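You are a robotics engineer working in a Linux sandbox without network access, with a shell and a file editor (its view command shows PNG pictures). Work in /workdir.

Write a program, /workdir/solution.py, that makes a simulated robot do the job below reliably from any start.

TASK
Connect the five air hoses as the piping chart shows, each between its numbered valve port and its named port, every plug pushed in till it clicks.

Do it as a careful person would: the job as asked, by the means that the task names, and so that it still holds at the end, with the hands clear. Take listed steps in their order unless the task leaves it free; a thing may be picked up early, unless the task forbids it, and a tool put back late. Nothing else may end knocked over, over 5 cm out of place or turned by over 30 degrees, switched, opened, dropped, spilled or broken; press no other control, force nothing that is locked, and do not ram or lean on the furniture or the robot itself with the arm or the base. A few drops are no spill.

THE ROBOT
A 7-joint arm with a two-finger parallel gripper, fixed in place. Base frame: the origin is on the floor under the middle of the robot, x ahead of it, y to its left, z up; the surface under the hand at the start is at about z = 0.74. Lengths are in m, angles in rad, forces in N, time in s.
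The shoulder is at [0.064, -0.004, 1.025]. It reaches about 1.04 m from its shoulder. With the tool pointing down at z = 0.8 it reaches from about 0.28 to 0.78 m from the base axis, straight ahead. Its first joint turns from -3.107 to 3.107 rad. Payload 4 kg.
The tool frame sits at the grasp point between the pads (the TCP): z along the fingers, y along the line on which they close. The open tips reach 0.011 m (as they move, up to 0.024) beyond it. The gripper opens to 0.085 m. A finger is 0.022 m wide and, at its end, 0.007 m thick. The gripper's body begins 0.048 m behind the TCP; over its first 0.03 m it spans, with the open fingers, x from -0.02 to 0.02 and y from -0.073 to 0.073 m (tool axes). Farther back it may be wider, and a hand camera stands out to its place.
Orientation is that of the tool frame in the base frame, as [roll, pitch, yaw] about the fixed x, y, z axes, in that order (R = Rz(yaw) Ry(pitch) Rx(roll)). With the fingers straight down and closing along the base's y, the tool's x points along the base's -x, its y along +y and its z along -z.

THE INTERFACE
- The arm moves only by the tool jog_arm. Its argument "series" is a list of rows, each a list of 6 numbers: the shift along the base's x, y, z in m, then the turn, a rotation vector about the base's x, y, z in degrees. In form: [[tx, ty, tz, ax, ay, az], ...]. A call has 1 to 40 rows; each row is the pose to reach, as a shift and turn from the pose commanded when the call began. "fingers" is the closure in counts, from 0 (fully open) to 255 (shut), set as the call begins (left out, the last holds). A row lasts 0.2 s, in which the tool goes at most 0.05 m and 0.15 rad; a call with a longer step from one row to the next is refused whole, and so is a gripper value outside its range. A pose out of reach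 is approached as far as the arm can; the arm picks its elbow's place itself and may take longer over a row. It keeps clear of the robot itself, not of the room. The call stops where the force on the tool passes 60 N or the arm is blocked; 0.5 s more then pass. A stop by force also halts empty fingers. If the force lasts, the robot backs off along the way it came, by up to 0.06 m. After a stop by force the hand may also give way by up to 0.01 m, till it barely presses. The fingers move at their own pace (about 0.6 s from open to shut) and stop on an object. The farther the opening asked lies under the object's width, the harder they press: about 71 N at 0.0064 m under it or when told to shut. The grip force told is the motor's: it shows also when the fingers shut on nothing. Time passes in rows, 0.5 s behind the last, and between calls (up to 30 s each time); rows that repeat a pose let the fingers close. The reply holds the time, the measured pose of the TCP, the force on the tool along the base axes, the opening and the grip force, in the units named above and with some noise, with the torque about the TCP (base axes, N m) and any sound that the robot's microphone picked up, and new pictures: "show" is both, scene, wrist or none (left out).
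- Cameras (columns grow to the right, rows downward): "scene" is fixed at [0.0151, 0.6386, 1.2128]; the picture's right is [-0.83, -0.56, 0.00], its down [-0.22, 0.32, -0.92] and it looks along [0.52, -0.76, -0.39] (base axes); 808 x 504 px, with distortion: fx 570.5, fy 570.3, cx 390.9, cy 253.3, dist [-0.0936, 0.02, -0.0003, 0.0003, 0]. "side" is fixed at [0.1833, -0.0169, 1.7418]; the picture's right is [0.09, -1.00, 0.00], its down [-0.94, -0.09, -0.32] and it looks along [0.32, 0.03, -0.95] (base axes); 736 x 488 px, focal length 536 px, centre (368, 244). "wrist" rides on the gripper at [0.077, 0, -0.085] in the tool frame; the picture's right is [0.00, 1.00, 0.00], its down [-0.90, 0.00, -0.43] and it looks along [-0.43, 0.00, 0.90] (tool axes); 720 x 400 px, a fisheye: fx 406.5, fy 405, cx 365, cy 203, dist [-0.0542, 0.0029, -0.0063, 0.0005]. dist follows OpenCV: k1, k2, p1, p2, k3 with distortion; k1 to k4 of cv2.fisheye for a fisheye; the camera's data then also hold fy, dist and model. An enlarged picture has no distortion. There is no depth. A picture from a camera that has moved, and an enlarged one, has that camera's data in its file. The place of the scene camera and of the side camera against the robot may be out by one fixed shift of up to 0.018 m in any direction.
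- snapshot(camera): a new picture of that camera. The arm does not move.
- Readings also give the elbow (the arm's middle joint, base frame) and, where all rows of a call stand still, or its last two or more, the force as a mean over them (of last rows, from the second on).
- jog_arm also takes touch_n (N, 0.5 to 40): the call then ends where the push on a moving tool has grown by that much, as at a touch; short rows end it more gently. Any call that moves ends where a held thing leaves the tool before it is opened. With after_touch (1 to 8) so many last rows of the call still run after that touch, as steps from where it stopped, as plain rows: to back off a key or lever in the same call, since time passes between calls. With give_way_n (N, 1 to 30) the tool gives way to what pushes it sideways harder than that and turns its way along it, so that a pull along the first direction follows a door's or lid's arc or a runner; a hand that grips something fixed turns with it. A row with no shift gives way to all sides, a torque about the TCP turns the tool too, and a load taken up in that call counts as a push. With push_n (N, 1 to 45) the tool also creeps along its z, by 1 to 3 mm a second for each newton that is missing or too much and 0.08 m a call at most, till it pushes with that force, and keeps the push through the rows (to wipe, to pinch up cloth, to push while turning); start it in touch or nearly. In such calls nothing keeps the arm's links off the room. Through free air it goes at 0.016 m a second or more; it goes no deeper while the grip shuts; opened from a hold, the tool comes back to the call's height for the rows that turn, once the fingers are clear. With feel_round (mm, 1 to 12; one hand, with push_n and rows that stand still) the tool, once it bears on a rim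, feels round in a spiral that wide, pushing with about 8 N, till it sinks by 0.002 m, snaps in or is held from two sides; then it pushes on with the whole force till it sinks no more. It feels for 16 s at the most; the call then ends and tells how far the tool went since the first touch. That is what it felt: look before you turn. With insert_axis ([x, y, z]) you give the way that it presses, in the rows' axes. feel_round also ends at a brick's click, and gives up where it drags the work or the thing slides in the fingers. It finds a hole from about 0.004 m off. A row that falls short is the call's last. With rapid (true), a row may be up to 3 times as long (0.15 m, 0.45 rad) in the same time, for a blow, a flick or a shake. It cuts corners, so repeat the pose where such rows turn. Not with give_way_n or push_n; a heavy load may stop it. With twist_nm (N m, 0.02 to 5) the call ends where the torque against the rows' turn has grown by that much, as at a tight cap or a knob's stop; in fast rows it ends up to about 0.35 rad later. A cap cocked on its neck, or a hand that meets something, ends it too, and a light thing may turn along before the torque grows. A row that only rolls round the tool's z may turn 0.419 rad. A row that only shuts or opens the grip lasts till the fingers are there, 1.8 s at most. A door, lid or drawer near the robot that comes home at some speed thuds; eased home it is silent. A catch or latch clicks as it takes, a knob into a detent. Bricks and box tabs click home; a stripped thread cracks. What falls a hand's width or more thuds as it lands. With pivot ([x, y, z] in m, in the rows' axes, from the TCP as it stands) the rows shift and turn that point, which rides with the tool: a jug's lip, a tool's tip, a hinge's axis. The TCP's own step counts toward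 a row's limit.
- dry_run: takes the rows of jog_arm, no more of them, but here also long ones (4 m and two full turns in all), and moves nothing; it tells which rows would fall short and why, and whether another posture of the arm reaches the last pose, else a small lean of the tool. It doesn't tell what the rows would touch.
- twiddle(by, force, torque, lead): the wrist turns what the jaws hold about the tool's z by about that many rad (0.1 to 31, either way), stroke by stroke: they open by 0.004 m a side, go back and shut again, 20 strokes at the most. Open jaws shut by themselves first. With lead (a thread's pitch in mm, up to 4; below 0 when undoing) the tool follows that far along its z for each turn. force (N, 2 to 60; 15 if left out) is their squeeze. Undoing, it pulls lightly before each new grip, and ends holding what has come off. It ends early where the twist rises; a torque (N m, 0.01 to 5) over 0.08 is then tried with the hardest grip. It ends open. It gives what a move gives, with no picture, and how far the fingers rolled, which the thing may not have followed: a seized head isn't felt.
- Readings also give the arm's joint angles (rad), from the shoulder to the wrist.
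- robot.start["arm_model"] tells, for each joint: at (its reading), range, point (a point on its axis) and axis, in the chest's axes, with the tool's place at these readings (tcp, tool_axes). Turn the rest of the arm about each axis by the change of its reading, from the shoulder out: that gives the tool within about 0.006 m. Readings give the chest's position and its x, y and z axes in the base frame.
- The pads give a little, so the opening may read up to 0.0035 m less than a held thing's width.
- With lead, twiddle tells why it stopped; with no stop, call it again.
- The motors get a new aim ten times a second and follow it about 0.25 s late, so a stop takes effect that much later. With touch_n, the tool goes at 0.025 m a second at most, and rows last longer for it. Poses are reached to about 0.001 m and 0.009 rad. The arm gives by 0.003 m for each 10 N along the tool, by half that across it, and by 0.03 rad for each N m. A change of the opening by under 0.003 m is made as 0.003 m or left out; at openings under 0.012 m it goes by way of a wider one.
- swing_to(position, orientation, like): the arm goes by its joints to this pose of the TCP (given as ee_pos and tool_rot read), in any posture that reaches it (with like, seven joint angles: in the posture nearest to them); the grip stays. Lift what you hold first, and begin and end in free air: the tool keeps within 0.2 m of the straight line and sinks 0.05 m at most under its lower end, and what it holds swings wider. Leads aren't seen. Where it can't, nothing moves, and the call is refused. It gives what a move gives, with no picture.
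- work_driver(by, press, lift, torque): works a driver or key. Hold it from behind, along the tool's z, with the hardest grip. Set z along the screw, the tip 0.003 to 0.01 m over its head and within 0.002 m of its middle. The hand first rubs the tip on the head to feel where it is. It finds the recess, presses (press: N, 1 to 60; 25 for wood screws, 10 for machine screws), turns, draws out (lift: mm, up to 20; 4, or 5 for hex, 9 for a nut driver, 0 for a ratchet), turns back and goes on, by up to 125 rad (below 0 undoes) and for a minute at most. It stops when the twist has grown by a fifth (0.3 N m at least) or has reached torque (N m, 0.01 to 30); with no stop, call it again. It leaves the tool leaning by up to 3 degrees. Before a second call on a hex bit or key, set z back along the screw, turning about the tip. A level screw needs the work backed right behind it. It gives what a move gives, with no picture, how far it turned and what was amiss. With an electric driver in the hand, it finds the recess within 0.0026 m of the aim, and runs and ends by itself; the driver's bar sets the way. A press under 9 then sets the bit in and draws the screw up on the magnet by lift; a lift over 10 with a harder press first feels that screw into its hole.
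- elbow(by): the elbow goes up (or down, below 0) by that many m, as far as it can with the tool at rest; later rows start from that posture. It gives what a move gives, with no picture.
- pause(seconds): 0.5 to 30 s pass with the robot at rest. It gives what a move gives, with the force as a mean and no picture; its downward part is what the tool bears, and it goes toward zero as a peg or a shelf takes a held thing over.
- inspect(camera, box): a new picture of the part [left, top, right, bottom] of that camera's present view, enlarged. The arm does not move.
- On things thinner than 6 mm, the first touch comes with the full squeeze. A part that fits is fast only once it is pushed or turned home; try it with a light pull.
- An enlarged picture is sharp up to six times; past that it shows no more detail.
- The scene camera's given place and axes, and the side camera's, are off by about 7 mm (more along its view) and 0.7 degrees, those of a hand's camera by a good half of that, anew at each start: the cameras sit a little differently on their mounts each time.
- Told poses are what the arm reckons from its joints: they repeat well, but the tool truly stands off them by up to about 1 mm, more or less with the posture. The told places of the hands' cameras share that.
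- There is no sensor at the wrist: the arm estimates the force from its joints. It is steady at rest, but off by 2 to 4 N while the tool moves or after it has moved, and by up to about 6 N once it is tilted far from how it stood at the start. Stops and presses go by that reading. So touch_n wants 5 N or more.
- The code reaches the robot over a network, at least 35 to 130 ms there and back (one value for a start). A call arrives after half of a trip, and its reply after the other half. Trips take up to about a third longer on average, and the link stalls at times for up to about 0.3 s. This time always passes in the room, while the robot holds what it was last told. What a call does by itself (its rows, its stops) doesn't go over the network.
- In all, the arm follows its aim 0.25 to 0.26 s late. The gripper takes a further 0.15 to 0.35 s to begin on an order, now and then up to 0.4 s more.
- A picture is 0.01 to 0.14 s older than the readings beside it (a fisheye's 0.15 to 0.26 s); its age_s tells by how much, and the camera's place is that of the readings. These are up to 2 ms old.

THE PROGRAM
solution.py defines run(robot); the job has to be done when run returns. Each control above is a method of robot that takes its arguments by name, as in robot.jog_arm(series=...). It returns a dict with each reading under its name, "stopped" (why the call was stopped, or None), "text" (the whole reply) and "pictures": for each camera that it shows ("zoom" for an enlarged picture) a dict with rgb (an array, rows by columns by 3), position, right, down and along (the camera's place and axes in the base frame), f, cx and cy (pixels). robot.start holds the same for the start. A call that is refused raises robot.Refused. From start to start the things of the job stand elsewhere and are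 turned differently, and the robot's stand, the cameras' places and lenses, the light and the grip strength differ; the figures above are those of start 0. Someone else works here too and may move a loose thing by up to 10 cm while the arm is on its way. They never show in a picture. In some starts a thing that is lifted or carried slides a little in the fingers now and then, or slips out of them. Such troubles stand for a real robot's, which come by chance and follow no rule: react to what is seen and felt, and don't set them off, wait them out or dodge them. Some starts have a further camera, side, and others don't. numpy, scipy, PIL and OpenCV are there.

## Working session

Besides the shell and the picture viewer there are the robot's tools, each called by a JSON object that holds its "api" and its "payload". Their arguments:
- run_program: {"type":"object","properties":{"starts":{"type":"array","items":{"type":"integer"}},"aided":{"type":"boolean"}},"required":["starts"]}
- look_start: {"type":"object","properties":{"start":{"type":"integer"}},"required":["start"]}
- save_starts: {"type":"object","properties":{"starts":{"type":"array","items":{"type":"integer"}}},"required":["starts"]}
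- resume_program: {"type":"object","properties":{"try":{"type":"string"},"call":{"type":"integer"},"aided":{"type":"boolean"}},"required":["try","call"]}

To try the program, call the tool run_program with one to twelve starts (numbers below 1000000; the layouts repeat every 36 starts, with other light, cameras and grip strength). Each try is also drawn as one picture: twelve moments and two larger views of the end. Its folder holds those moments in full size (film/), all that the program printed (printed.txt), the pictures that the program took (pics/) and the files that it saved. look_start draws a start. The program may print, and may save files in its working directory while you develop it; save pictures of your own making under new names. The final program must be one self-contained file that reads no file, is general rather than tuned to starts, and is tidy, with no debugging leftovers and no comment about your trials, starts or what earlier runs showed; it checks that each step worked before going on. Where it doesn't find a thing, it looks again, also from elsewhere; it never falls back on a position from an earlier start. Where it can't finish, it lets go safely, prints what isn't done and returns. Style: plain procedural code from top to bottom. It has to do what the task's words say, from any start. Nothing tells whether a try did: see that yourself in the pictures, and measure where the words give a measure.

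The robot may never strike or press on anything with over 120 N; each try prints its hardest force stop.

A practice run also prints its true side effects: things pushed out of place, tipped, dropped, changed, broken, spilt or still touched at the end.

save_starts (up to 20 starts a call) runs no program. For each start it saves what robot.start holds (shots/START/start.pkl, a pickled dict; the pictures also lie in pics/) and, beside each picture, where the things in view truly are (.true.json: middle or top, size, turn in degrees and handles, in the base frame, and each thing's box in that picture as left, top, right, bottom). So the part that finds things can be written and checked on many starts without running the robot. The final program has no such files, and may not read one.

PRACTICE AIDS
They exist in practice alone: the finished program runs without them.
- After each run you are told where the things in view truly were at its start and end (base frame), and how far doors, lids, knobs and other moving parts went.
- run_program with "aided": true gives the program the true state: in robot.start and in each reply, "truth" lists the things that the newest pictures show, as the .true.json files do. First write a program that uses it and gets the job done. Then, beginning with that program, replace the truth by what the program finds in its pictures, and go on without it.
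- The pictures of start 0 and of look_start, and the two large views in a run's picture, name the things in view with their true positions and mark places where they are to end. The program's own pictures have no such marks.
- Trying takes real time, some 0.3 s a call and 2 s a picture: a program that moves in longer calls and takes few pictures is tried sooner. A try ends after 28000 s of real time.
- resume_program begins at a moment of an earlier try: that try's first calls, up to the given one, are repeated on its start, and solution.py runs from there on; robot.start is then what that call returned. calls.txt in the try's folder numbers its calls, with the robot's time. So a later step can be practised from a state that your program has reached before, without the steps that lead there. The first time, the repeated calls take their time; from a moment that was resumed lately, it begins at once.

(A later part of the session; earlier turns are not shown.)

View /workdir/tmp/a.png

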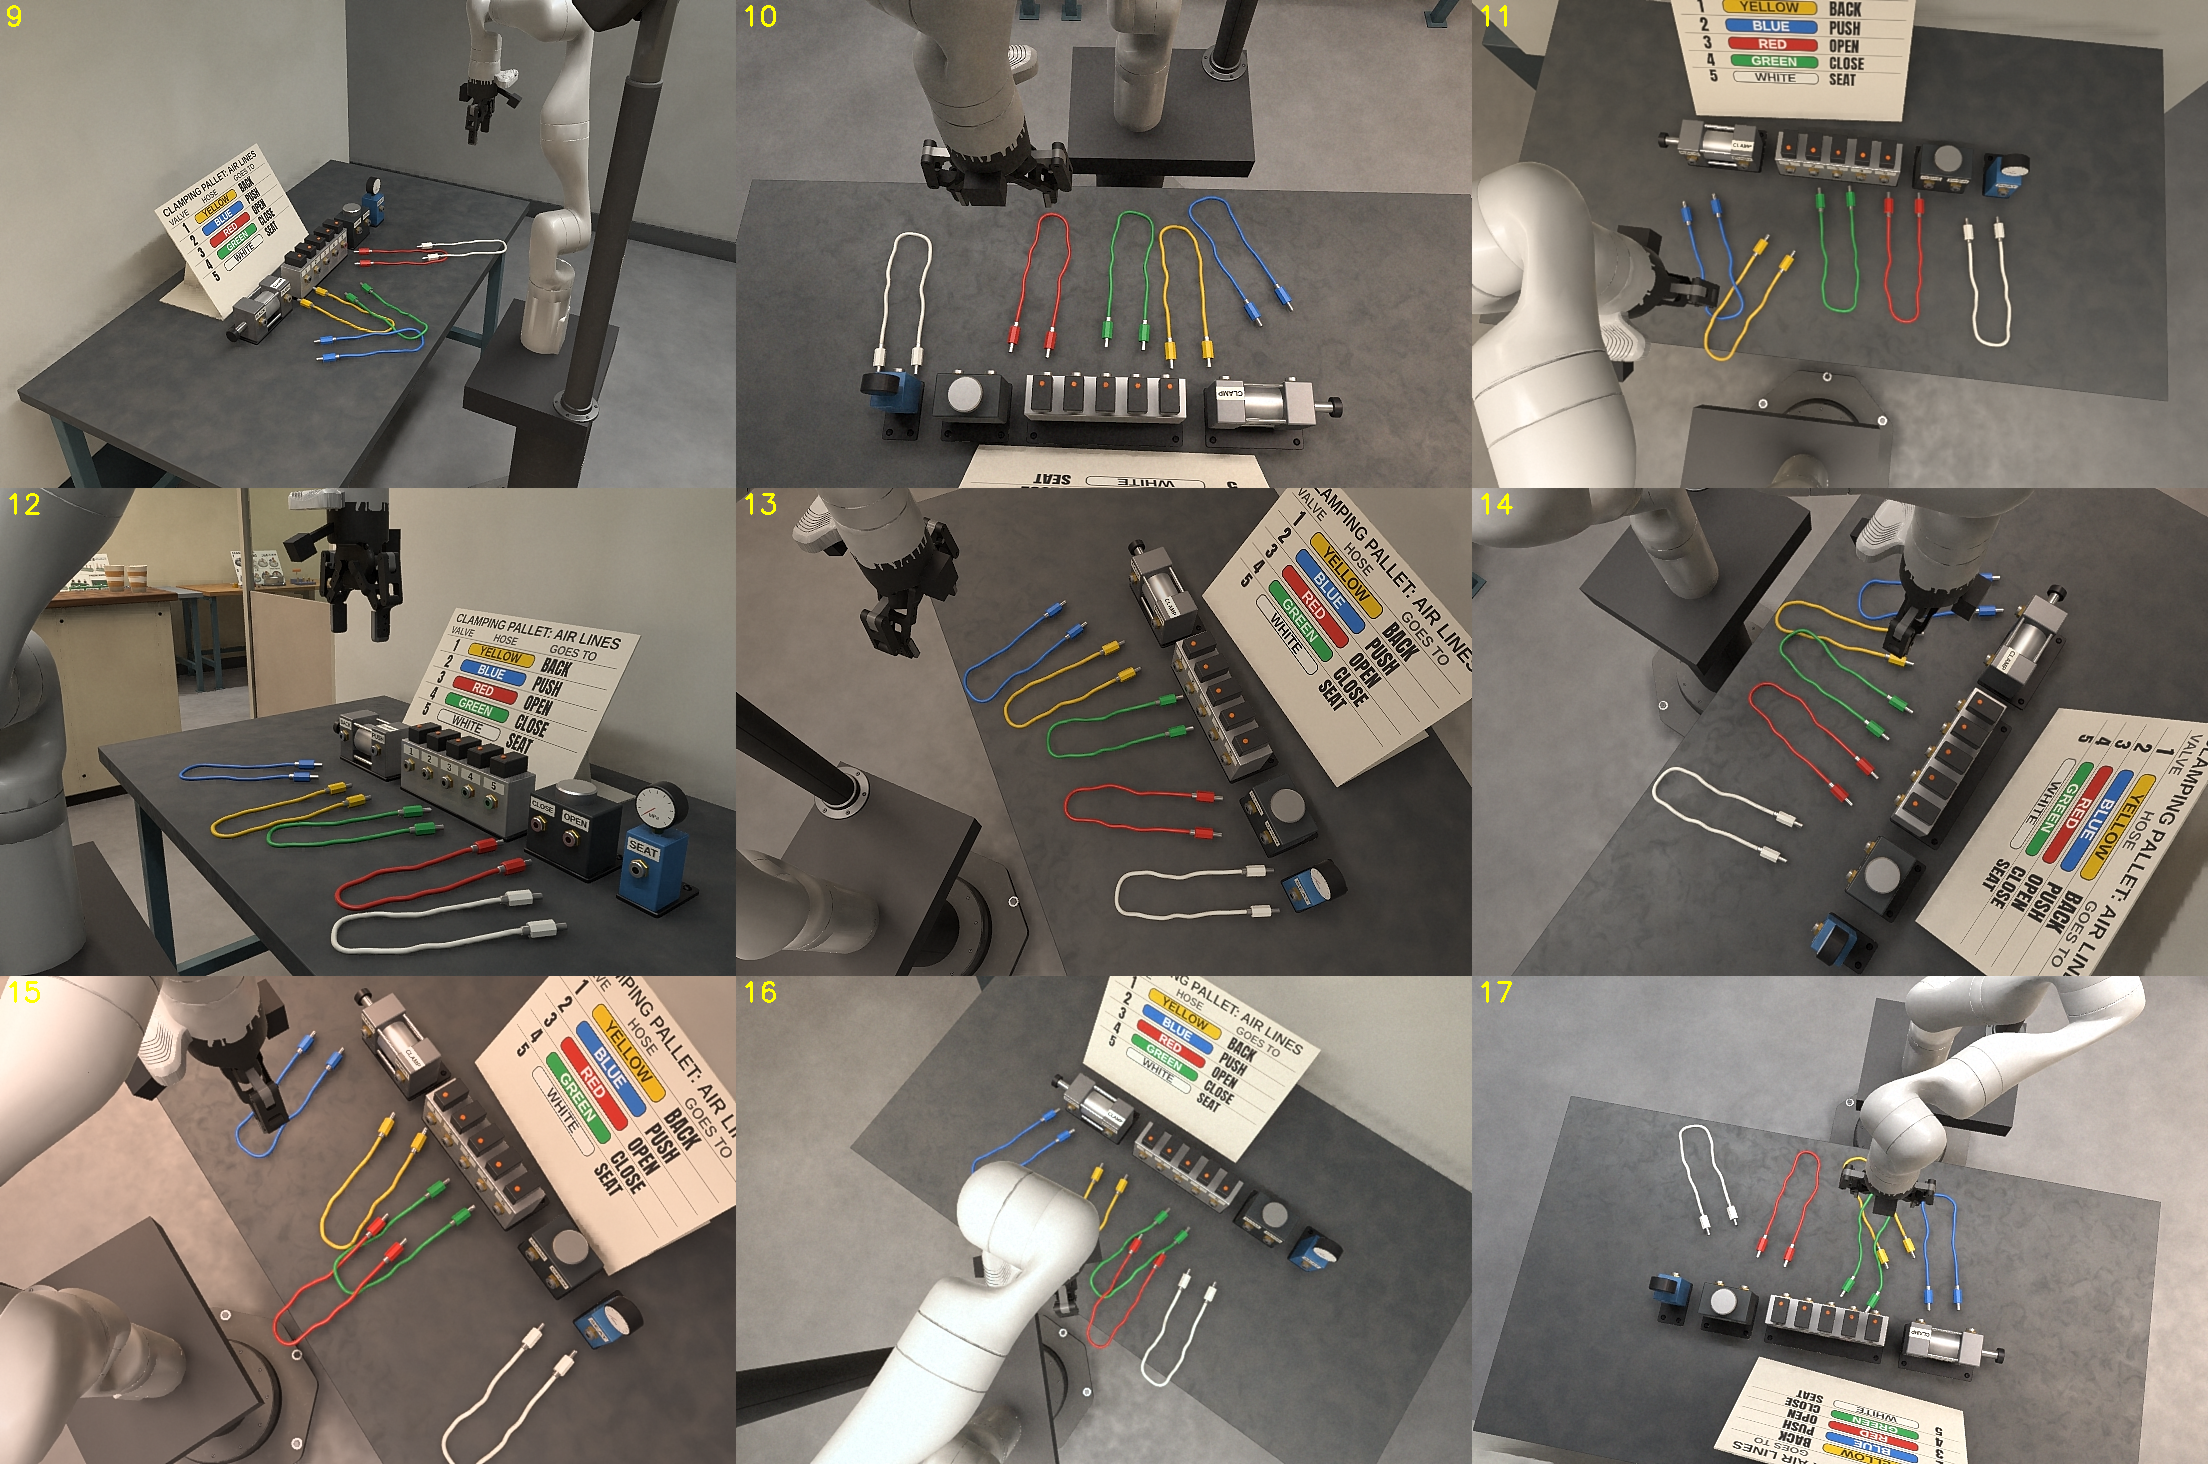

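View /workdir/tmp/b.png

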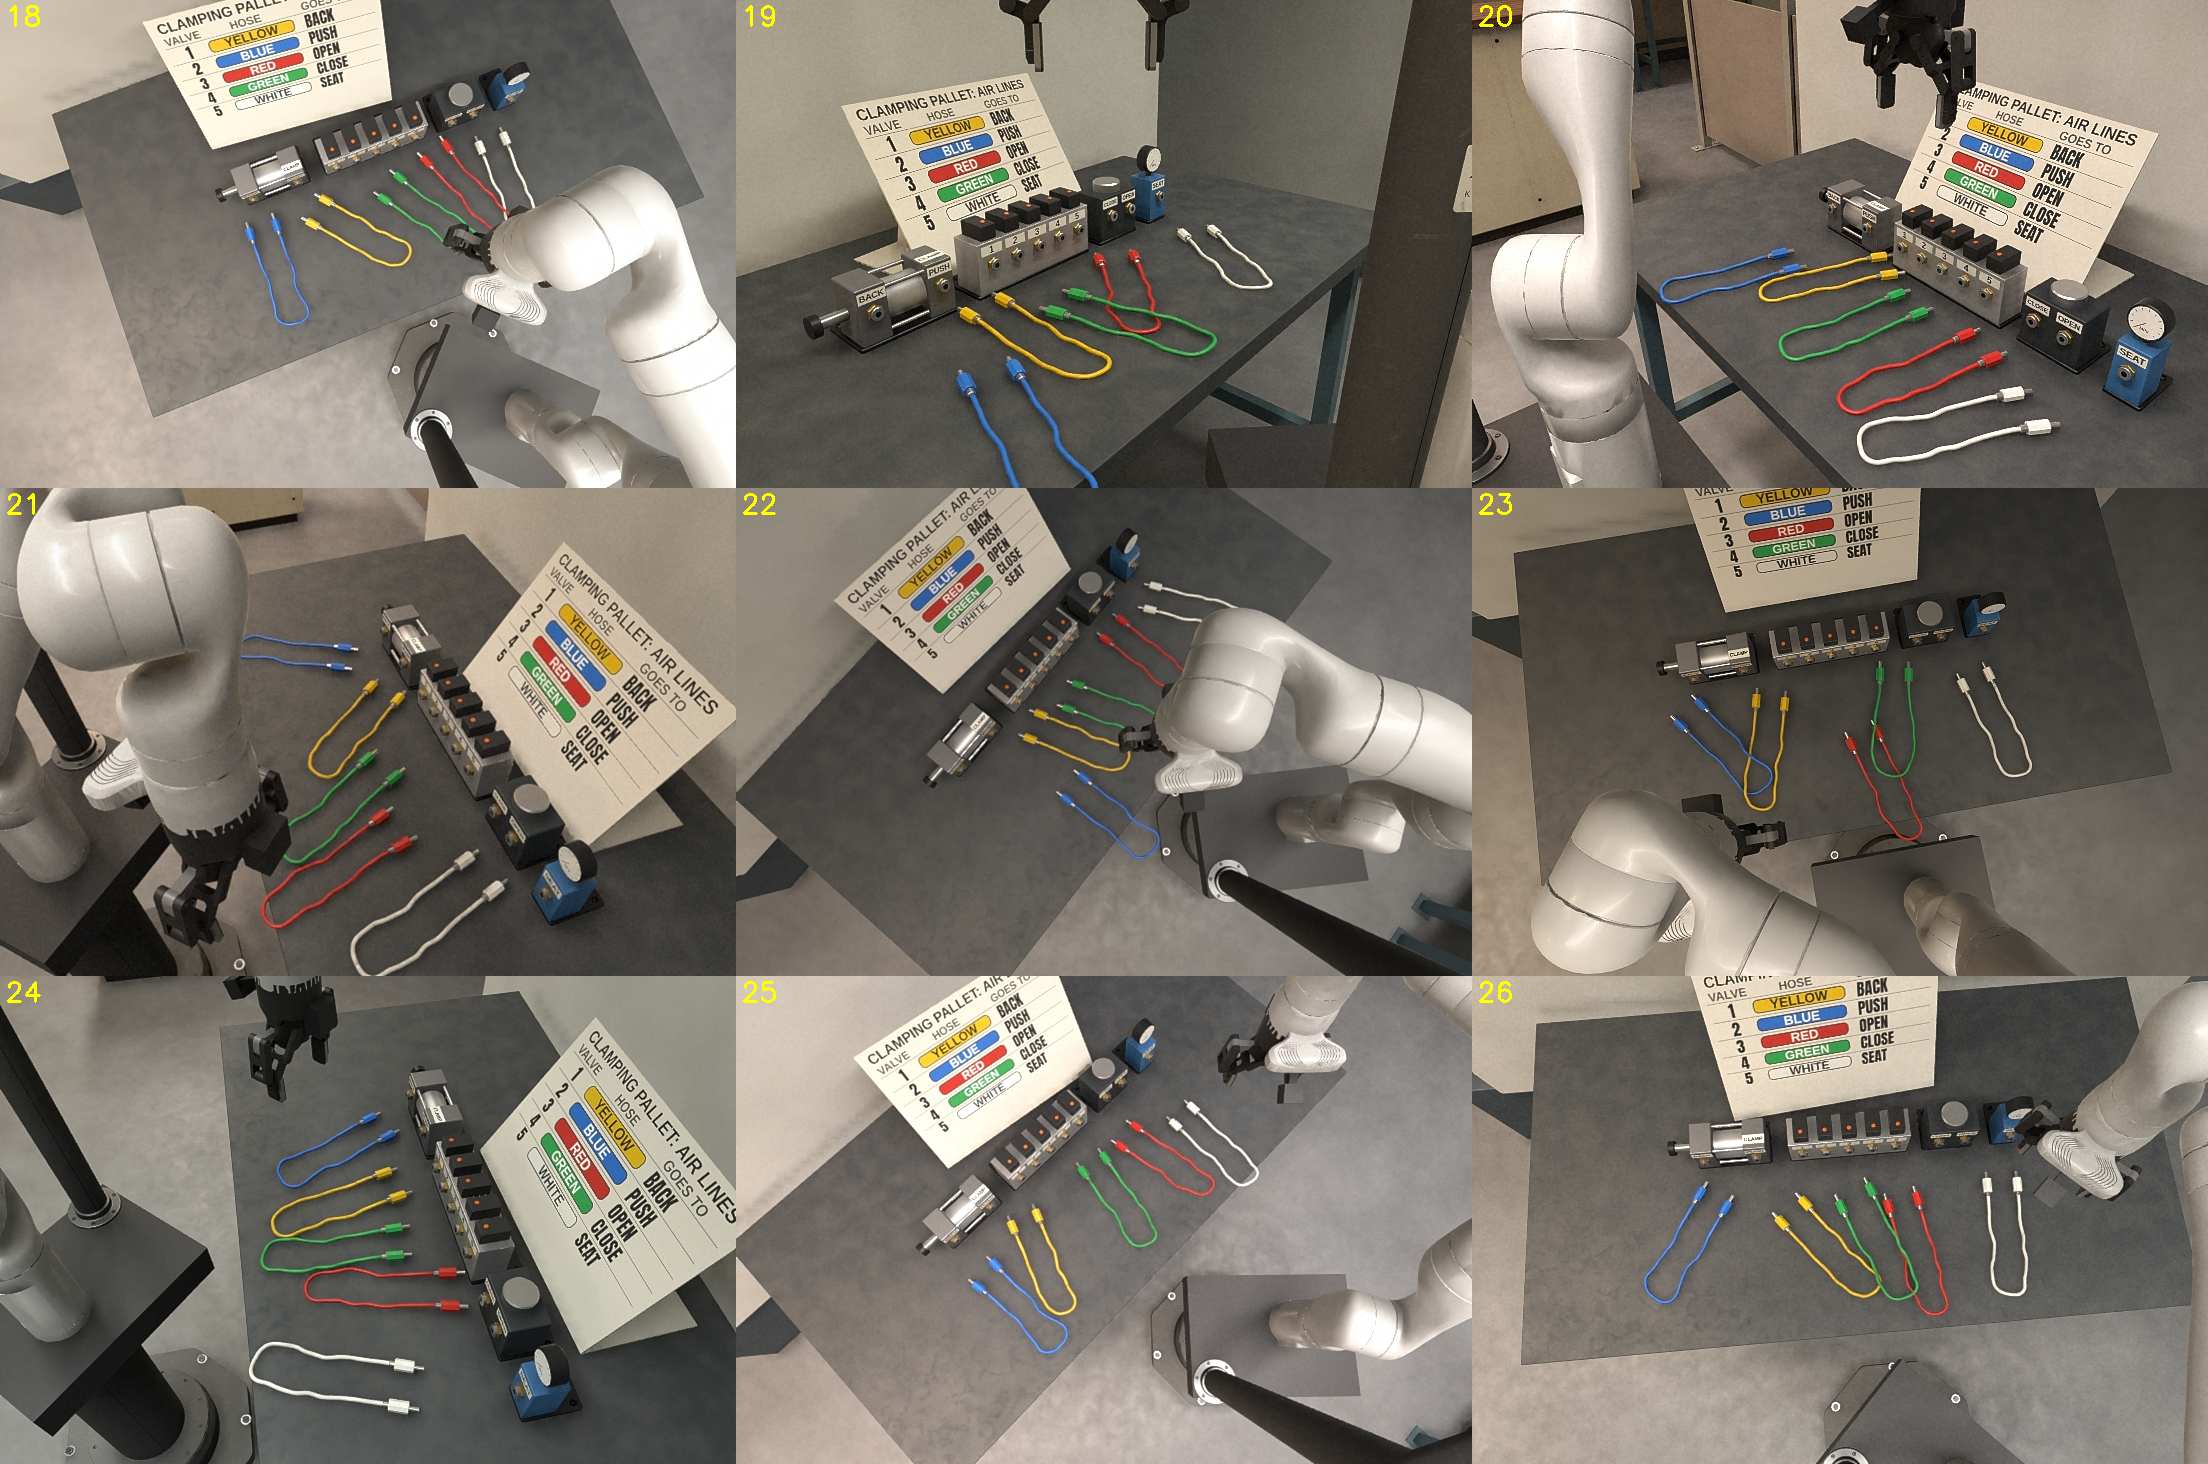

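View /workdir/tmp/c.png

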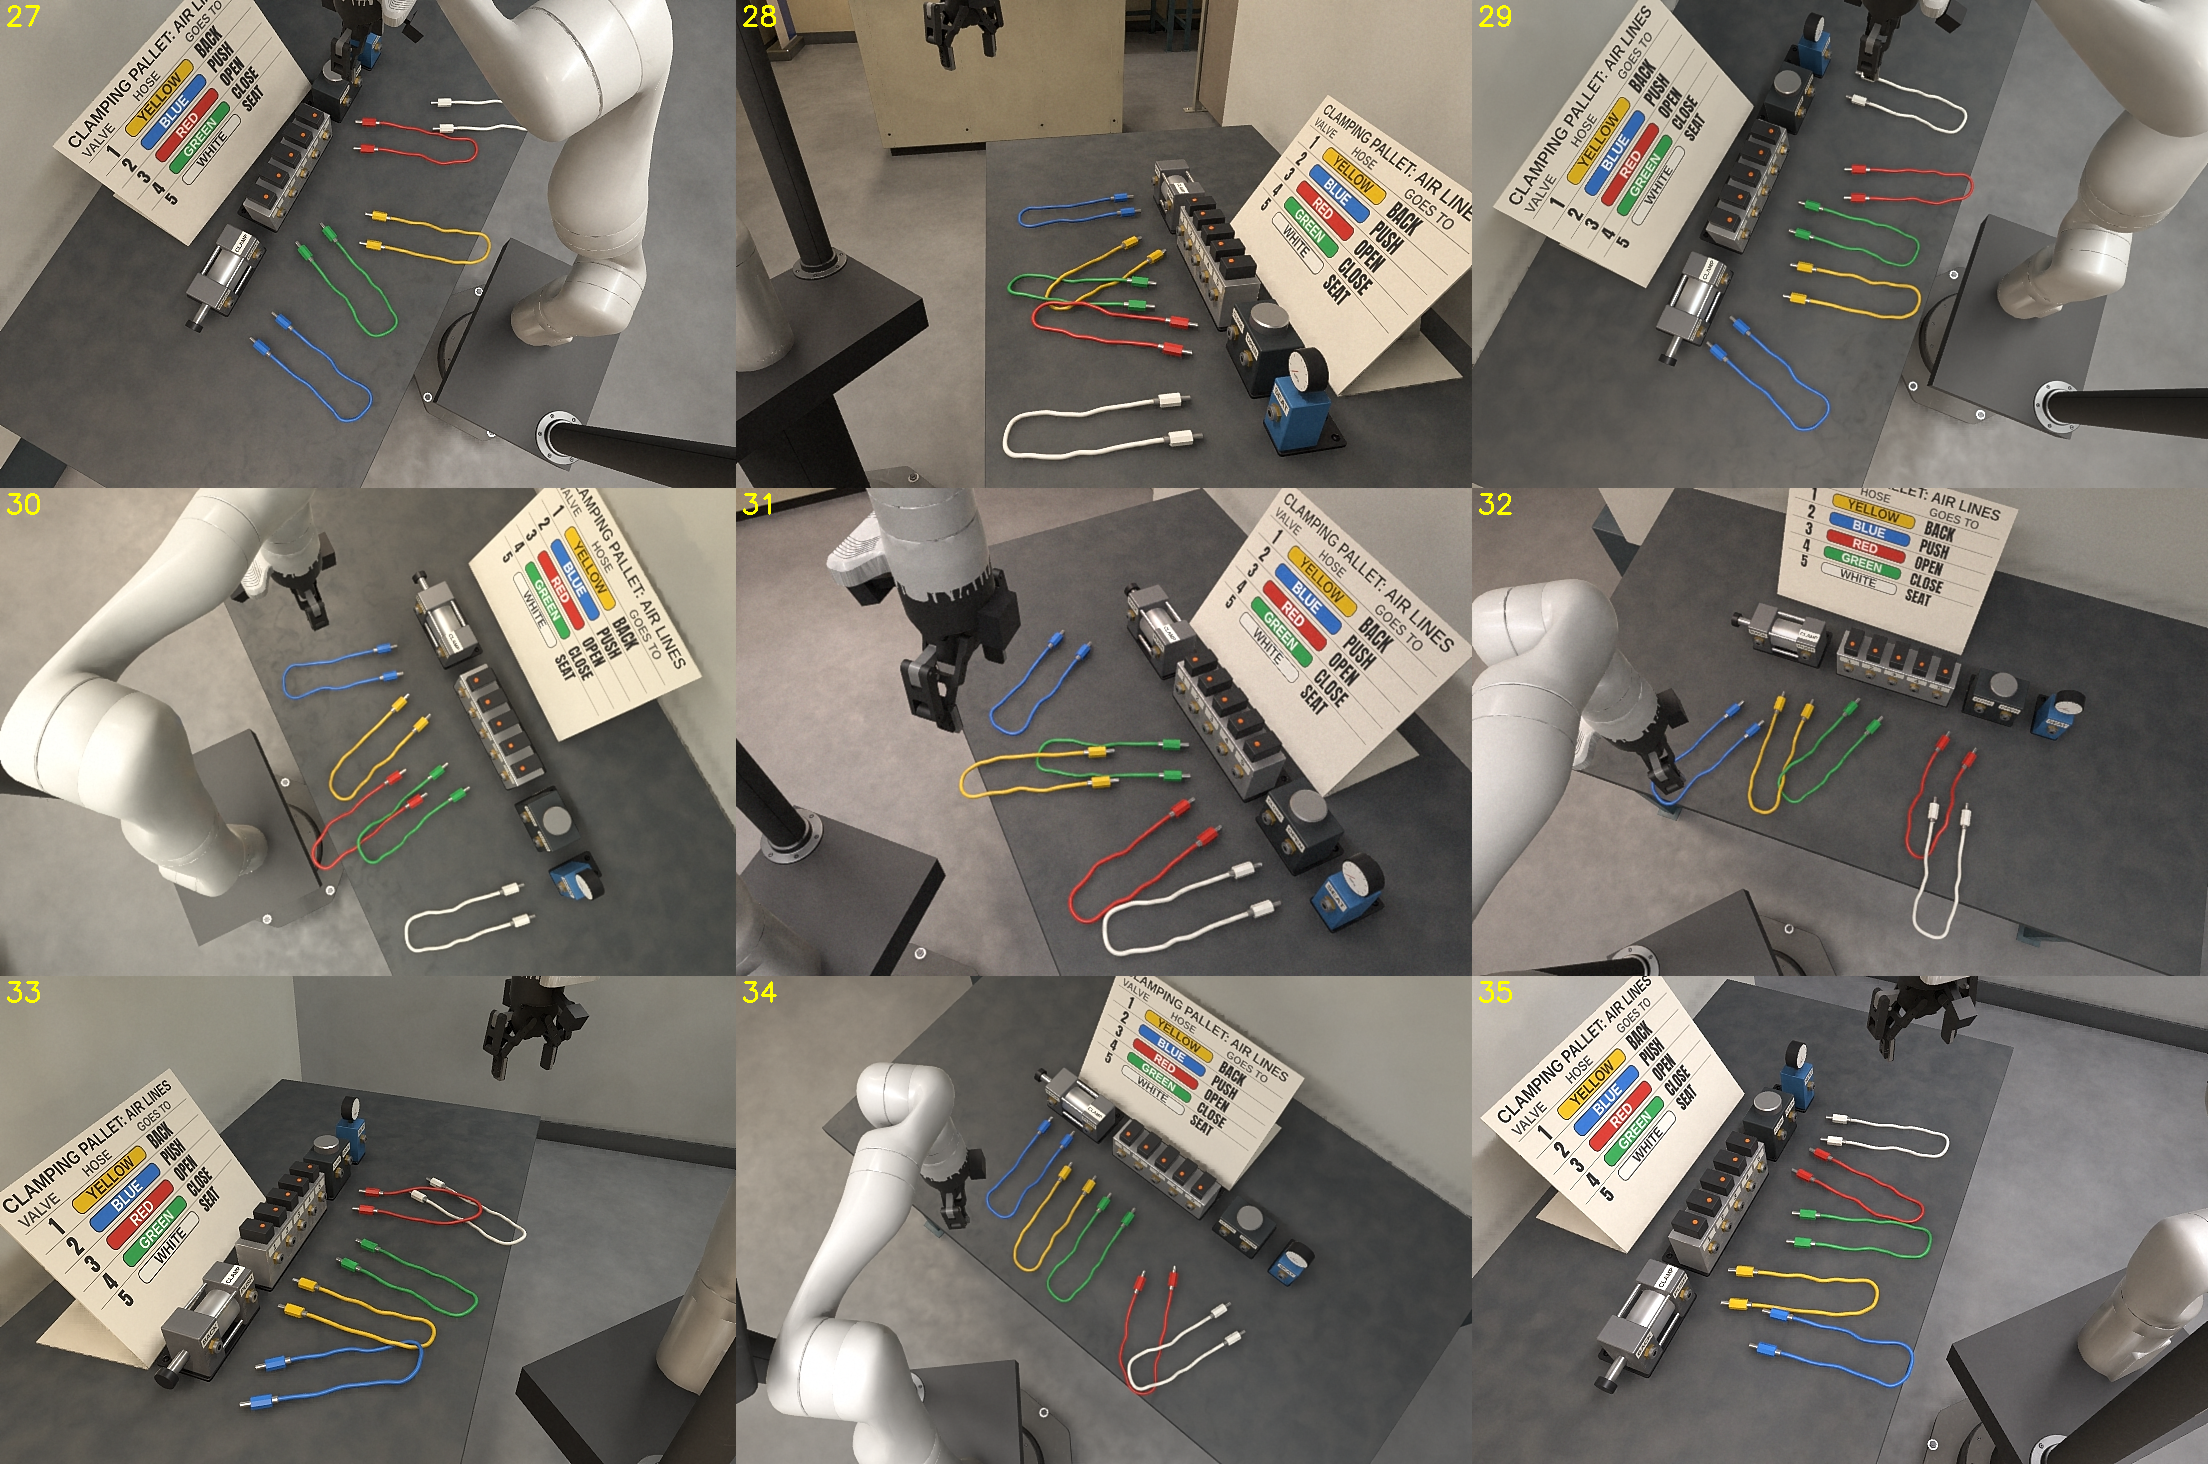

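```bash
cd /workdir; cat > tmp/stat.py <<'E'
import json,pickle,numpy as np
for s in range(36):
    th={}
    for c in ['scene','side','wrist']:
        try: t=json.load(open(f'shots/{s}/pics/000_{c}.true.json'))
        except: continue
        for x in t['things']:
            th[(x['name'],tuple(x['centre']))]=x
    P=[x for k,x in th.items() if 'plug' in k[0]]
    names=set(k[0] for k in th if 'plug' not in k[0] and 'hose' not in k[0])
    c=np.array([p['centre'] for p in P])
    d=pickle.load(open(f'shots/{s}/start.pkl','rb'))
    print(s,len(P),names,'z',c[:,2].min(),c[:,2].max(),'r %.2f %.2f'%(np.hypot(c[:,0],c[:,1]).min(),np.hypot(c[:,0],c[:,1]).max()),'ang %.0f %.0f'%tuple(np.degrees([np.arctan2(c[:,1],c[:,0]).min(),np.arctan2(c[:,1],c[:,0]).max()])),'yaw',sorted(int(p['yaw']+90) for p in P)[::9],set(p['tilt'] for p in P),d['arm_model']['point'][0],d['chest position'], list(d['pictures']))
E
python3 tmp/stat.py
cat > solution.py <<'E'
import numpy as np
from scipy.spatial.transform import Rotation as Rot
def run(robot):
    r = robot.start
    cmd = [np.array(r['ee_pos']), Rot.from_euler('xyz', r['tool_rot'])]
    def tool(yaw, tilt):
        return Rot.from_euler('z', yaw, degrees=True) * Rot.from_euler('y', -tilt, degrees=True) * Rot.from_matrix(np.diag([-1., 1, -1]))
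    def go(p, R, **k):
        d = np.array(p) - cmd[0]; w = (R * cmd[1].inv()).as_rotvec()
        n = int(max(np.linalg.norm(d) / 0.04, np.linalg.norm(w) / 0.12)) + 1
        rows = [list(d * i / n) + list(np.degrees(w) * i / n) for i in range(1, n + 1)]
        rows += [rows[-1]] * 2
        out = robot.jog_arm(series=rows, **k)
        cmd[:] = [np.array(p), R]
        print(out['text'])
        return out
    go([0.5, 0.0, 1.1], tool(0, 0), show='wrist')
    go([0.55, 0.0, 0.95], tool(0, 20), show='both')
    go([0.55, 0.0, 0.85], tool(0, 35), show='both')
    o = robot.inspect(camera='wrist', box=[240, 100, 480, 300])
    print(o['text'], {k: v for k, v in o['pictures']['zoom'].items() if k != 'rgb'})
    go([0.58, -0.22, 0.85], tool(0, 35), show='both')
    go([0.58, 0.22, 0.85], tool(0, 35), show='both')
    go([0.581, 0.138, 0.85], tool(-8, 15), fingers=150, show='both')
    go([0.581, 0.138, 0.79], tool(-8, 15), show='both')
    o = robot.inspect(camera='wrist', box=[300, 150, 440, 290])
    o = robot.inspect(camera='scene', box=[200, 150, 440, 390])
    o = robot.inspect(camera='scene', box=[230, 230, 350, 350])
    o = robot.inspect(camera='side', box=[290, 120, 450, 240])
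E
```

```text
0 10 set() z 0.748 0.748 r 0.53 0.65 ang -31 26 yaw [-15, 33] {90} [0.06, 0.0, -0.1284] [0.0002, -0.0, 1.025] ['scene', 'wrist', 'side']
1 10 set() z 0.748 0.749 r 0.50 0.64 ang -26 37 yaw [-31, 23] {88, 90, 87} [0.06, 0.0, -0.1284] [0.0, -0.0001, 1.0248] ['scene', 'wrist', 'side']
2 10 set() z 0.748 0.748 r 0.46 0.64 ang -21 30 yaw [-39, -3] {90} [0.06, 0.0, -0.1284] [-0.0, -0.0002, 1.0248] ['scene', 'wrist', 'side']
3 10 set() z 0.748 0.748 r 0.58 0.76 ang 23 73 yaw [19, 75] {90} [0.06, 0.0, -0.1284] [0.0001, 0.0001, 1.0248] ['scene', 'wrist', 'side']
4 10 set() z 0.748 0.748 r 0.51 0.65 ang -33 26 yaw [-28, 15] {90} [0.06, 0.0, -0.1284] [0.0, 0.0, 1.025] ['scene', 'wrist', 'side']
5 10 set() z 0.748 0.748 r 0.45 0.64 ang -42 14 yaw [10, 26] {90} [0.06, 0.0, -0.1284] [0.0001, -0.0, 1.0249] ['scene', 'wrist', 'side']
6 10 set() z 0.748 0.748 r 0.52 0.70 ang 15 71 yaw [15, 75] {90} [0.06, 0.0, -0.1284] [-0.0001, -0.0002, 1.0247] ['scene', 'wrist', 'side']
7 10 set() z 0.748 0.749 r 0.42 0.63 ang -39 14 yaw [-24, 37] {90, 93} [0.06, 0.0, -0.1284] [0.0001, -0.0001, 1.0248] ['scene', 'wrist', 'side']
8 10 set() z 0.748 0.748 r 0.60 0.68 ang 22 71 yaw [27, 70] {90} [0.06, 0.0, -0.1284] [0.0002, -0.0, 1.0248] ['scene', 'wrist', 'side']
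9 10 set() z 0.748 0.749 r 0.46 0.62 ang -29 31 yaw [-25, 39] {88, 89, 90} [0.06, 0.0, -0.1284] [0.0001, 0.0001, 1.0248] ['scene', 'wrist', 'side']
10 10 set() z 0.748 0.748 r 0.49 0.68 ang -37 30 yaw [-7, 28] {90} [0.06, 0.0, -0.1284] [0.0001, 0.0, 1.0248] ['scene', 'wrist', 'side']
11 10 set() z 0.748 0.748 r 0.46 0.65 ang -30 29 yaw [-26, 22] {90} [0.06, 0.0, -0.1284] [-0.0, 0.0001, 1.0248] ['scene', 'wrist', 'side']
12 10 {'piping chart'} z 0.748 0.748 r 0.54 0.62 ang -30 28 yaw [-38, -3] {90} [0.06, 0.0, -0.1284] [0.0001, -0.0, 1.0249] ['scene', 'wrist', 'side']
13 10 set() z 0.748 0.748 r 0.61 0.68 ang 22 79 yaw [17, 64] {90} [0.06, 0.0, -0.1284] [-0.0001, 0.0, 1.0249] ['scene', 'wrist', 'side']
14 10 {'piping chart'} z 0.748 0.748 r 0.45 0.57 ang -35 29 yaw [-11, 36] {90} [0.06, 0.0, -0.1284] [0.0, 0.0, 1.0246] ['scene', 'wrist', 'side']
15 10 set() z 0.748 0.748 r 0.46 0.66 ang -30 33 yaw [4, 29] {88, 89, 90} [0.06, 0.0, -0.1284] [-0.0001, 0.0001, 1.0249] ['scene', 'wrist', 'side']
16 10 set() z 0.748 0.748 r 0.52 0.70 ang 20 68 yaw [25, 54] {90} [0.06, 0.0, -0.1284] [-0.0001, 0.0001, 1.0248] ['scene', 'wrist', 'side']
17 10 set() z 0.748 0.748 r 0.47 0.63 ang -38 15 yaw [-21, 33] {90} [0.06, 0.0, -0.1284] [-0.0001, 0.0, 1.0247] ['scene', 'wrist', 'side']
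18 10 set() z 0.748 0.748 r 0.58 0.72 ang 24 76 yaw [43, 85] {90} [0.06, 0.0, -0.1284] [0.0001, -0.0001, 1.0249] ['scene', 'wrist', 'side']
19 10 set() z 0.748 0.748 r 0.51 0.70 ang 7 62 yaw [8, 58] {88, 90} [0.06, 0.0, -0.1284] [0.0, -0.0001, 1.0247] ['scene', 'wrist', 'side']
20 10 set() z 0.748 0.748 r 0.54 0.65 ang -25 33 yaw [-31, -9] {90} [0.06, 0.0, -0.1284] [0.0002, -0.0001, 1.0248] ['scene', 'wrist', 'side']
21 10 set() z 0.748 0.748 r 0.54 0.70 ang 18 68 yaw [13, 82] {90} [0.06, 0.0, -0.1284] [0.0, 0.0, 1.0247] ['scene', 'wrist', 'side']
22 10 set() z 0.748 0.748 r 0.50 0.67 ang 21 73 yaw [45, 69] {90} [0.06, 0.0, -0.1284] [-0.0, 0.0001, 1.0247] ['scene', 'wrist', 'side']
23 10 set() z 0.748 0.748 r 0.40 0.66 ang -24 41 yaw [-14, 37] {90} [0.06, 0.0, -0.1284] [-0.0, -0.0, 1.0248] ['scene', 'wrist', 'side']
24 10 set() z 0.748 0.748 r 0.57 0.66 ang 16 70 yaw [24, 69] {90} [0.06, 0.0, -0.1284] [0.0001, 0.0, 1.0249] ['scene', 'wrist', 'side']
25 10 set() z 0.748 0.748 r 0.56 0.68 ang 18 78 yaw [24, 54] {90} [0.06, 0.0, -0.1284] [0.0001, -0.0, 1.0248] ['scene', 'wrist', 'side']
26 10 set() z 0.748 0.748 r 0.57 0.74 ang 24 78 yaw [12, 82] {90} [0.06, 0.0, -0.1284] [0.0001, -0.0001, 1.0248] ['scene', 'wrist', 'side']
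27 10 {'piping chart'} z 0.748 0.748 r 0.40 0.57 ang -40 29 yaw [-24, 29] {90} [0.06, 0.0, -0.1284] [-0.0, -0.0001, 1.0248] ['scene', 'wrist', 'side']
28 10 set() z 0.748 0.748 r 0.62 0.72 ang 19 69 yaw [20, 80] {88, 90} [0.06, 0.0, -0.1284] [-0.0002, -0.0001, 1.0249] ['scene', 'wrist', 'side']
29 10 set() z 0.748 0.748 r 0.42 0.62 ang -34 29 yaw [-19, 20] {90} [0.06, 0.0, -0.1284] [-0.0002, -0.0001, 1.0248] ['scene', 'wrist', 'side']
30 10 set() z 0.748 0.748 r 0.39 0.60 ang -35 27 yaw [-13, 20] {90} [0.06, 0.0, -0.1284] [0.0, -0.0, 1.0246] ['scene', 'wrist', 'side']
31 10 set() z 0.748 0.748 r 0.54 0.70 ang 26 77 yaw [18, 80] {90} [0.06, 0.0, -0.1284] [-0.0001, -0.0001, 1.0247] ['scene', 'wrist', 'side']
32 10 set() z 0.748 0.748 r 0.57 0.69 ang 14 63 yaw [19, 52] {90, 87} [0.06, 0.0, -0.1284] [-0.0002, -0.0, 1.0246] ['scene', 'wrist', 'side']
33 10 set() z 0.748 0.748 r 0.58 0.68 ang 9 65 yaw [21, 80] {90} [0.06, 0.0, -0.1284] [0.0001, 0.0001, 1.0249] ['scene', 'wrist', 'side']
34 10 set() z 0.748 0.748 r 0.55 0.75 ang 20 70 yaw [24, 74] {90} [0.06, 0.0, -0.1284] [-0.0001, 0.0001, 1.0246] ['scene', 'wrist', 'side']
35 10 set() z 0.748 0.748 r 0.55 0.69 ang 15 61 yaw [35, 61] {90} [0.06, 0.0, -0.1284] [-0.0, 0.0, 1.0248] ['scene', 'wrist', 'side']
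```

{"api": "run_program", "payload": {"starts": [0], "aided": true}}

```text
start 0: the program ran to its end; ended at 18 s after 12 calls; force stops 0; side effects: none; picture: runs/003_start0/film.png
truly, at the start (base frame, m): yellow hose middle [0.449, 0.126, 0.744]; yellow plug middle [0.581, 0.138, 0.748], turned -98.0 degrees; yellow plug middle [0.573, 0.078, 0.748], turned -98.0 degrees; blue hose middle [0.442, 0.284, 0.744]; blue plug middle [0.575, 0.28, 0.748], turned -105.0 degrees; blue plug middle [0.56, 0.222, 0.748], turned -105.0 degrees; red hose middle [0.434, -0.195, 0.744]; red plug middle [0.517, -0.102, 0.748], turned -60.0 degrees; red plug middle [0.565, -0.143, 0.748], turned -57.0 degrees; green hose middle [0.433, 0.031, 0.744]; green plug middle [0.566, 0.027, 0.748], turned -105.0 degrees; green plug middle [0.551, -0.031, 0.748], turned -105.0 degrees; white hose middle [0.432, -0.284, 0.746]; white plug middle [0.566, -0.279, 0.748], turned -100.0 degrees; white plug middle [0.552, -0.337, 0.748], turned -105.0 degrees
truly, at the end (base frame, m): yellow hose middle [0.449, 0.126, 0.744]; yellow plug middle [0.581, 0.138, 0.748], turned -98.0 degrees; yellow plug middle [0.573, 0.078, 0.748], turned -98.0 degrees; blue hose middle [0.442, 0.284, 0.744]; blue plug middle [0.575, 0.28, 0.748], turned -105.0 degrees; blue plug middle [0.56, 0.222, 0.748], turned -105.0 degrees; red hose middle [0.434, -0.195, 0.744]; red plug middle [0.517, -0.102, 0.748], turned -60.0 degrees; red plug middle [0.565, -0.143, 0.748], turned -57.0 degrees; green hose middle [0.433, 0.031, 0.744]; green plug middle [0.566, 0.027, 0.748], turned -105.0 degrees; green plug middle [0.551, -0.031, 0.748], turned -105.0 degrees; white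 hose middle [0.432, -0.284, 0.746]; white plug middle [0.566, -0.279, 0.748], turned -100.0 degrees; white plug middle [0.552, -0.337, 0.748], turned -105.0 degrees; piping chart middle [0.818, 0.0, 0.873], turned -91.0 degrees
st_force: [2.4, -0.1, -0.1]
mean force: [2.4, -0.05, -0.01]
ft_torque: [-0.03, 0.11, 0.29]
width: 0.0852
grasp_force: 0.1
joint angles: [0.428, 0.534, 0.583, 2.292, 0.88, -0.372, 2.206]
elbow: [0.2598, 0.0839, 1.385]
joints allow a turn about the tool's z of: [6.283, -1.396]
chest position: [0.0002, -0.0, 1.025]
chest axes: [[1.0, 0.0, 0.0], [0.0, 1.0, 0.0], [0.0, 0.0, 1.0]]
2.82 times; it has an f, cx and cy of its own {'position': array([ 4.388e-01, -3.000e-04,  8.765e-01]), 'right': array([-0.0035,  1.    ,  0.0019]), 'down': array([4.950e-01, 1.000e-04, 8.689e-01]), 'along': array([ 0.8689,  0.004 , -0.495 ]), 'f': 1147.1, 'cx': 376.0, 'cy': 369.3, 'age_s': 0.174}
time_s: 10.4
ee_pos: [0.5794, -0.2204, 0.8502]
tool_rot: [-3.142, 0.609, -3.138]
wrist_force: [3.3, 0.6, -0.7]
mean force: [3.36, 0.3, -0.99]
ft_torque: [0.08, 0.24, 0.31]
width: 0.0852
grasp_force: 0.0
joint angles: [-0.211, 0.651, 0.524, 1.986, 1.541, -0.616, 1.979]
elbow: [0.31, -0.06, 1.3579]
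joints allow a turn about the tool's z of: [5.061, -1.047]
chest position: [0.0002, -0.0, 1.025]
chest axes: [[1.0, 0.0, 0.0], [0.0, 1.0, 0.0], [0.0, 0.0, 1.0]]
time_s: 13.9
ee_pos: [0.5799, 0.2199, 0.8503]
tool_rot: [-3.142, 0.609, -3.138]
wrist_force: [4.3, -1.0, 2.0]
mean force: [3.84, -0.17, 1.2]
ft_torque: [0.14, 0.58, 0.24]
width: 0.0852
grasp_force: 0.1
joint angles: [0.908, 0.642, 0.49, 1.988, 0.632, 0.054, 1.941]
elbow: [0.2209, 0.1971, 1.3598]
joints allow a turn about the tool's z of: [6.283, -1.745]
chest position: [0.0002, -0.0, 1.025]
chest axes: [[1.0, 0.0, 0.0], [0.0, 1.0, 0.0], [0.0, 0.0, 1.0]]
time_s: 15.8
ee_pos: [0.5812, 0.1385, 0.8499]
tool_rot: [-3.141, 0.26, 3.0]
wrist_force: [2.4, -0.8, 0.0]
mean force: [2.46, -0.88, 0.43]
ft_torque: [0.21, 0.11, 0.33]
width: 0.0348
grasp_force: 0.1
joint angles: [0.23, 0.621, -0.14, 1.728, 0.361, 0.592, 2.386]
elbow: [0.299, 0.05, 1.368]
joints allow a turn about the tool's z of: [6.283, -1.222]
chest position: [0.0002, -0.0, 1.025]
chest axes: [[1.0, 0.0, 0.0], [0.0, 1.0, 0.0], [0.0, 0.0, 1.0]]
time_s: 17.2
ee_pos: [0.5814, 0.138, 0.7898]
tool_rot: [-3.141, 0.26, 3.0]
wrist_force: [2.0, 0.7, -0.9]
mean force: [2.09, 0.7, -1.26]
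ft_torque: [-0.04, 0.28, 0.3]
width: 0.0348
grasp_force: 0.0
joint angles: [0.265, 0.728, -0.087, 1.773, 0.417, 0.442, 2.316]
elbow: [0.3309, 0.0679, 1.3399]
joints allow a turn about the tool's z of: [6.283, -1.222]
chest position: [0.0002, -0.0, 1.025]
chest axes: [[1.0, 0.0, 0.0], [0.0, 1.0, 0.0], [0.0, 0.0, 1.0]]
```

```bash
cd /workdir; ls runs/003_start0 runs/003_start0/pics; cat runs/003_start0/calls.txt; cat > tmp/m.py <<'E'
import sys,cv2,numpy as np
# m.py out cols width files...
out,cols,w=sys.argv[1],int(sys.argv[2]),int(sys.argv[3])
ims=[]
for f in sys.argv[4:]:
    im=cv2.imread(f); s=w/im.shape[1]
    im=cv2.resize(im,None,fx=s,fy=s,interpolation=cv2.INTER_AREA if s<1 else cv2.INTER_CUBIC)
    im=cv2.resize(im,(w,im.shape[0]))
    cv2.putText(im,f.split('/')[-1][:-4],(5,18),0,0.55,(255,0,255),2); ims.append(im)
h=max(i.shape[0] for i in ims)
ims=[np.vstack([i,np.zeros((h-i.shape[0],w,3),np.uint8)]) for i in ims]
while len(ims)%cols: ims.append(ims[0]*0)
cv2.imwrite(out,np.vstack([np.hstack(ims[i:i+cols]) for i in range(0,len(ims),cols)]))
E
python3 tmp/m.py tmp/a.png 2 720 runs/003_start0/pics/00[1-9]*wrist.png;python3 tmp/m.py tmp/b.png 3 600 runs/003_start0/pics/*zoom*.png
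```

```text
runs/003_start0:
calls.txt
film
film.png
pics
printed.txt
solution.py

runs/003_start0/pics:
000_scene.json
000_scene.png
000_side.json
000_side.png
000_wrist.json
000_wrist.png
001_wrist.json
001_wrist.png
002_scene.json
002_scene.png
002_wrist.json
002_wrist.png
003_scene.json
003_scene.png
003_wrist.json
003_wrist.png
004_zoom.json
004_zoom.png
005_scene.json
005_scene.png
005_wrist.json
005_wrist.png
006_scene.json
006_scene.png
006_wrist.json
006_wrist.png
007_scene.json
007_scene.png
007_wrist.json
007_wrist.png
008_scene.json
008_scene.png
008_wrist.json
008_wrist.png
009_zoom.json
009_zoom.png
010_zoom.json
010_zoom.png
011_zoom.json
011_zoom.png
012_zoom.json
012_zoom.png
1 3.0 s jog_arm
2 5.0 s jog_arm
3 8.0 s jog_arm
4 8.2 s inspect
5 10.4 s jog_arm
6 13.9 s jog_arm
7 15.8 s jog_arm
8 17.2 s jog_arm
9 17.4 s inspect
10 17.6 s inspect
11 17.8 s inspect
12 17.9 s inspect
```

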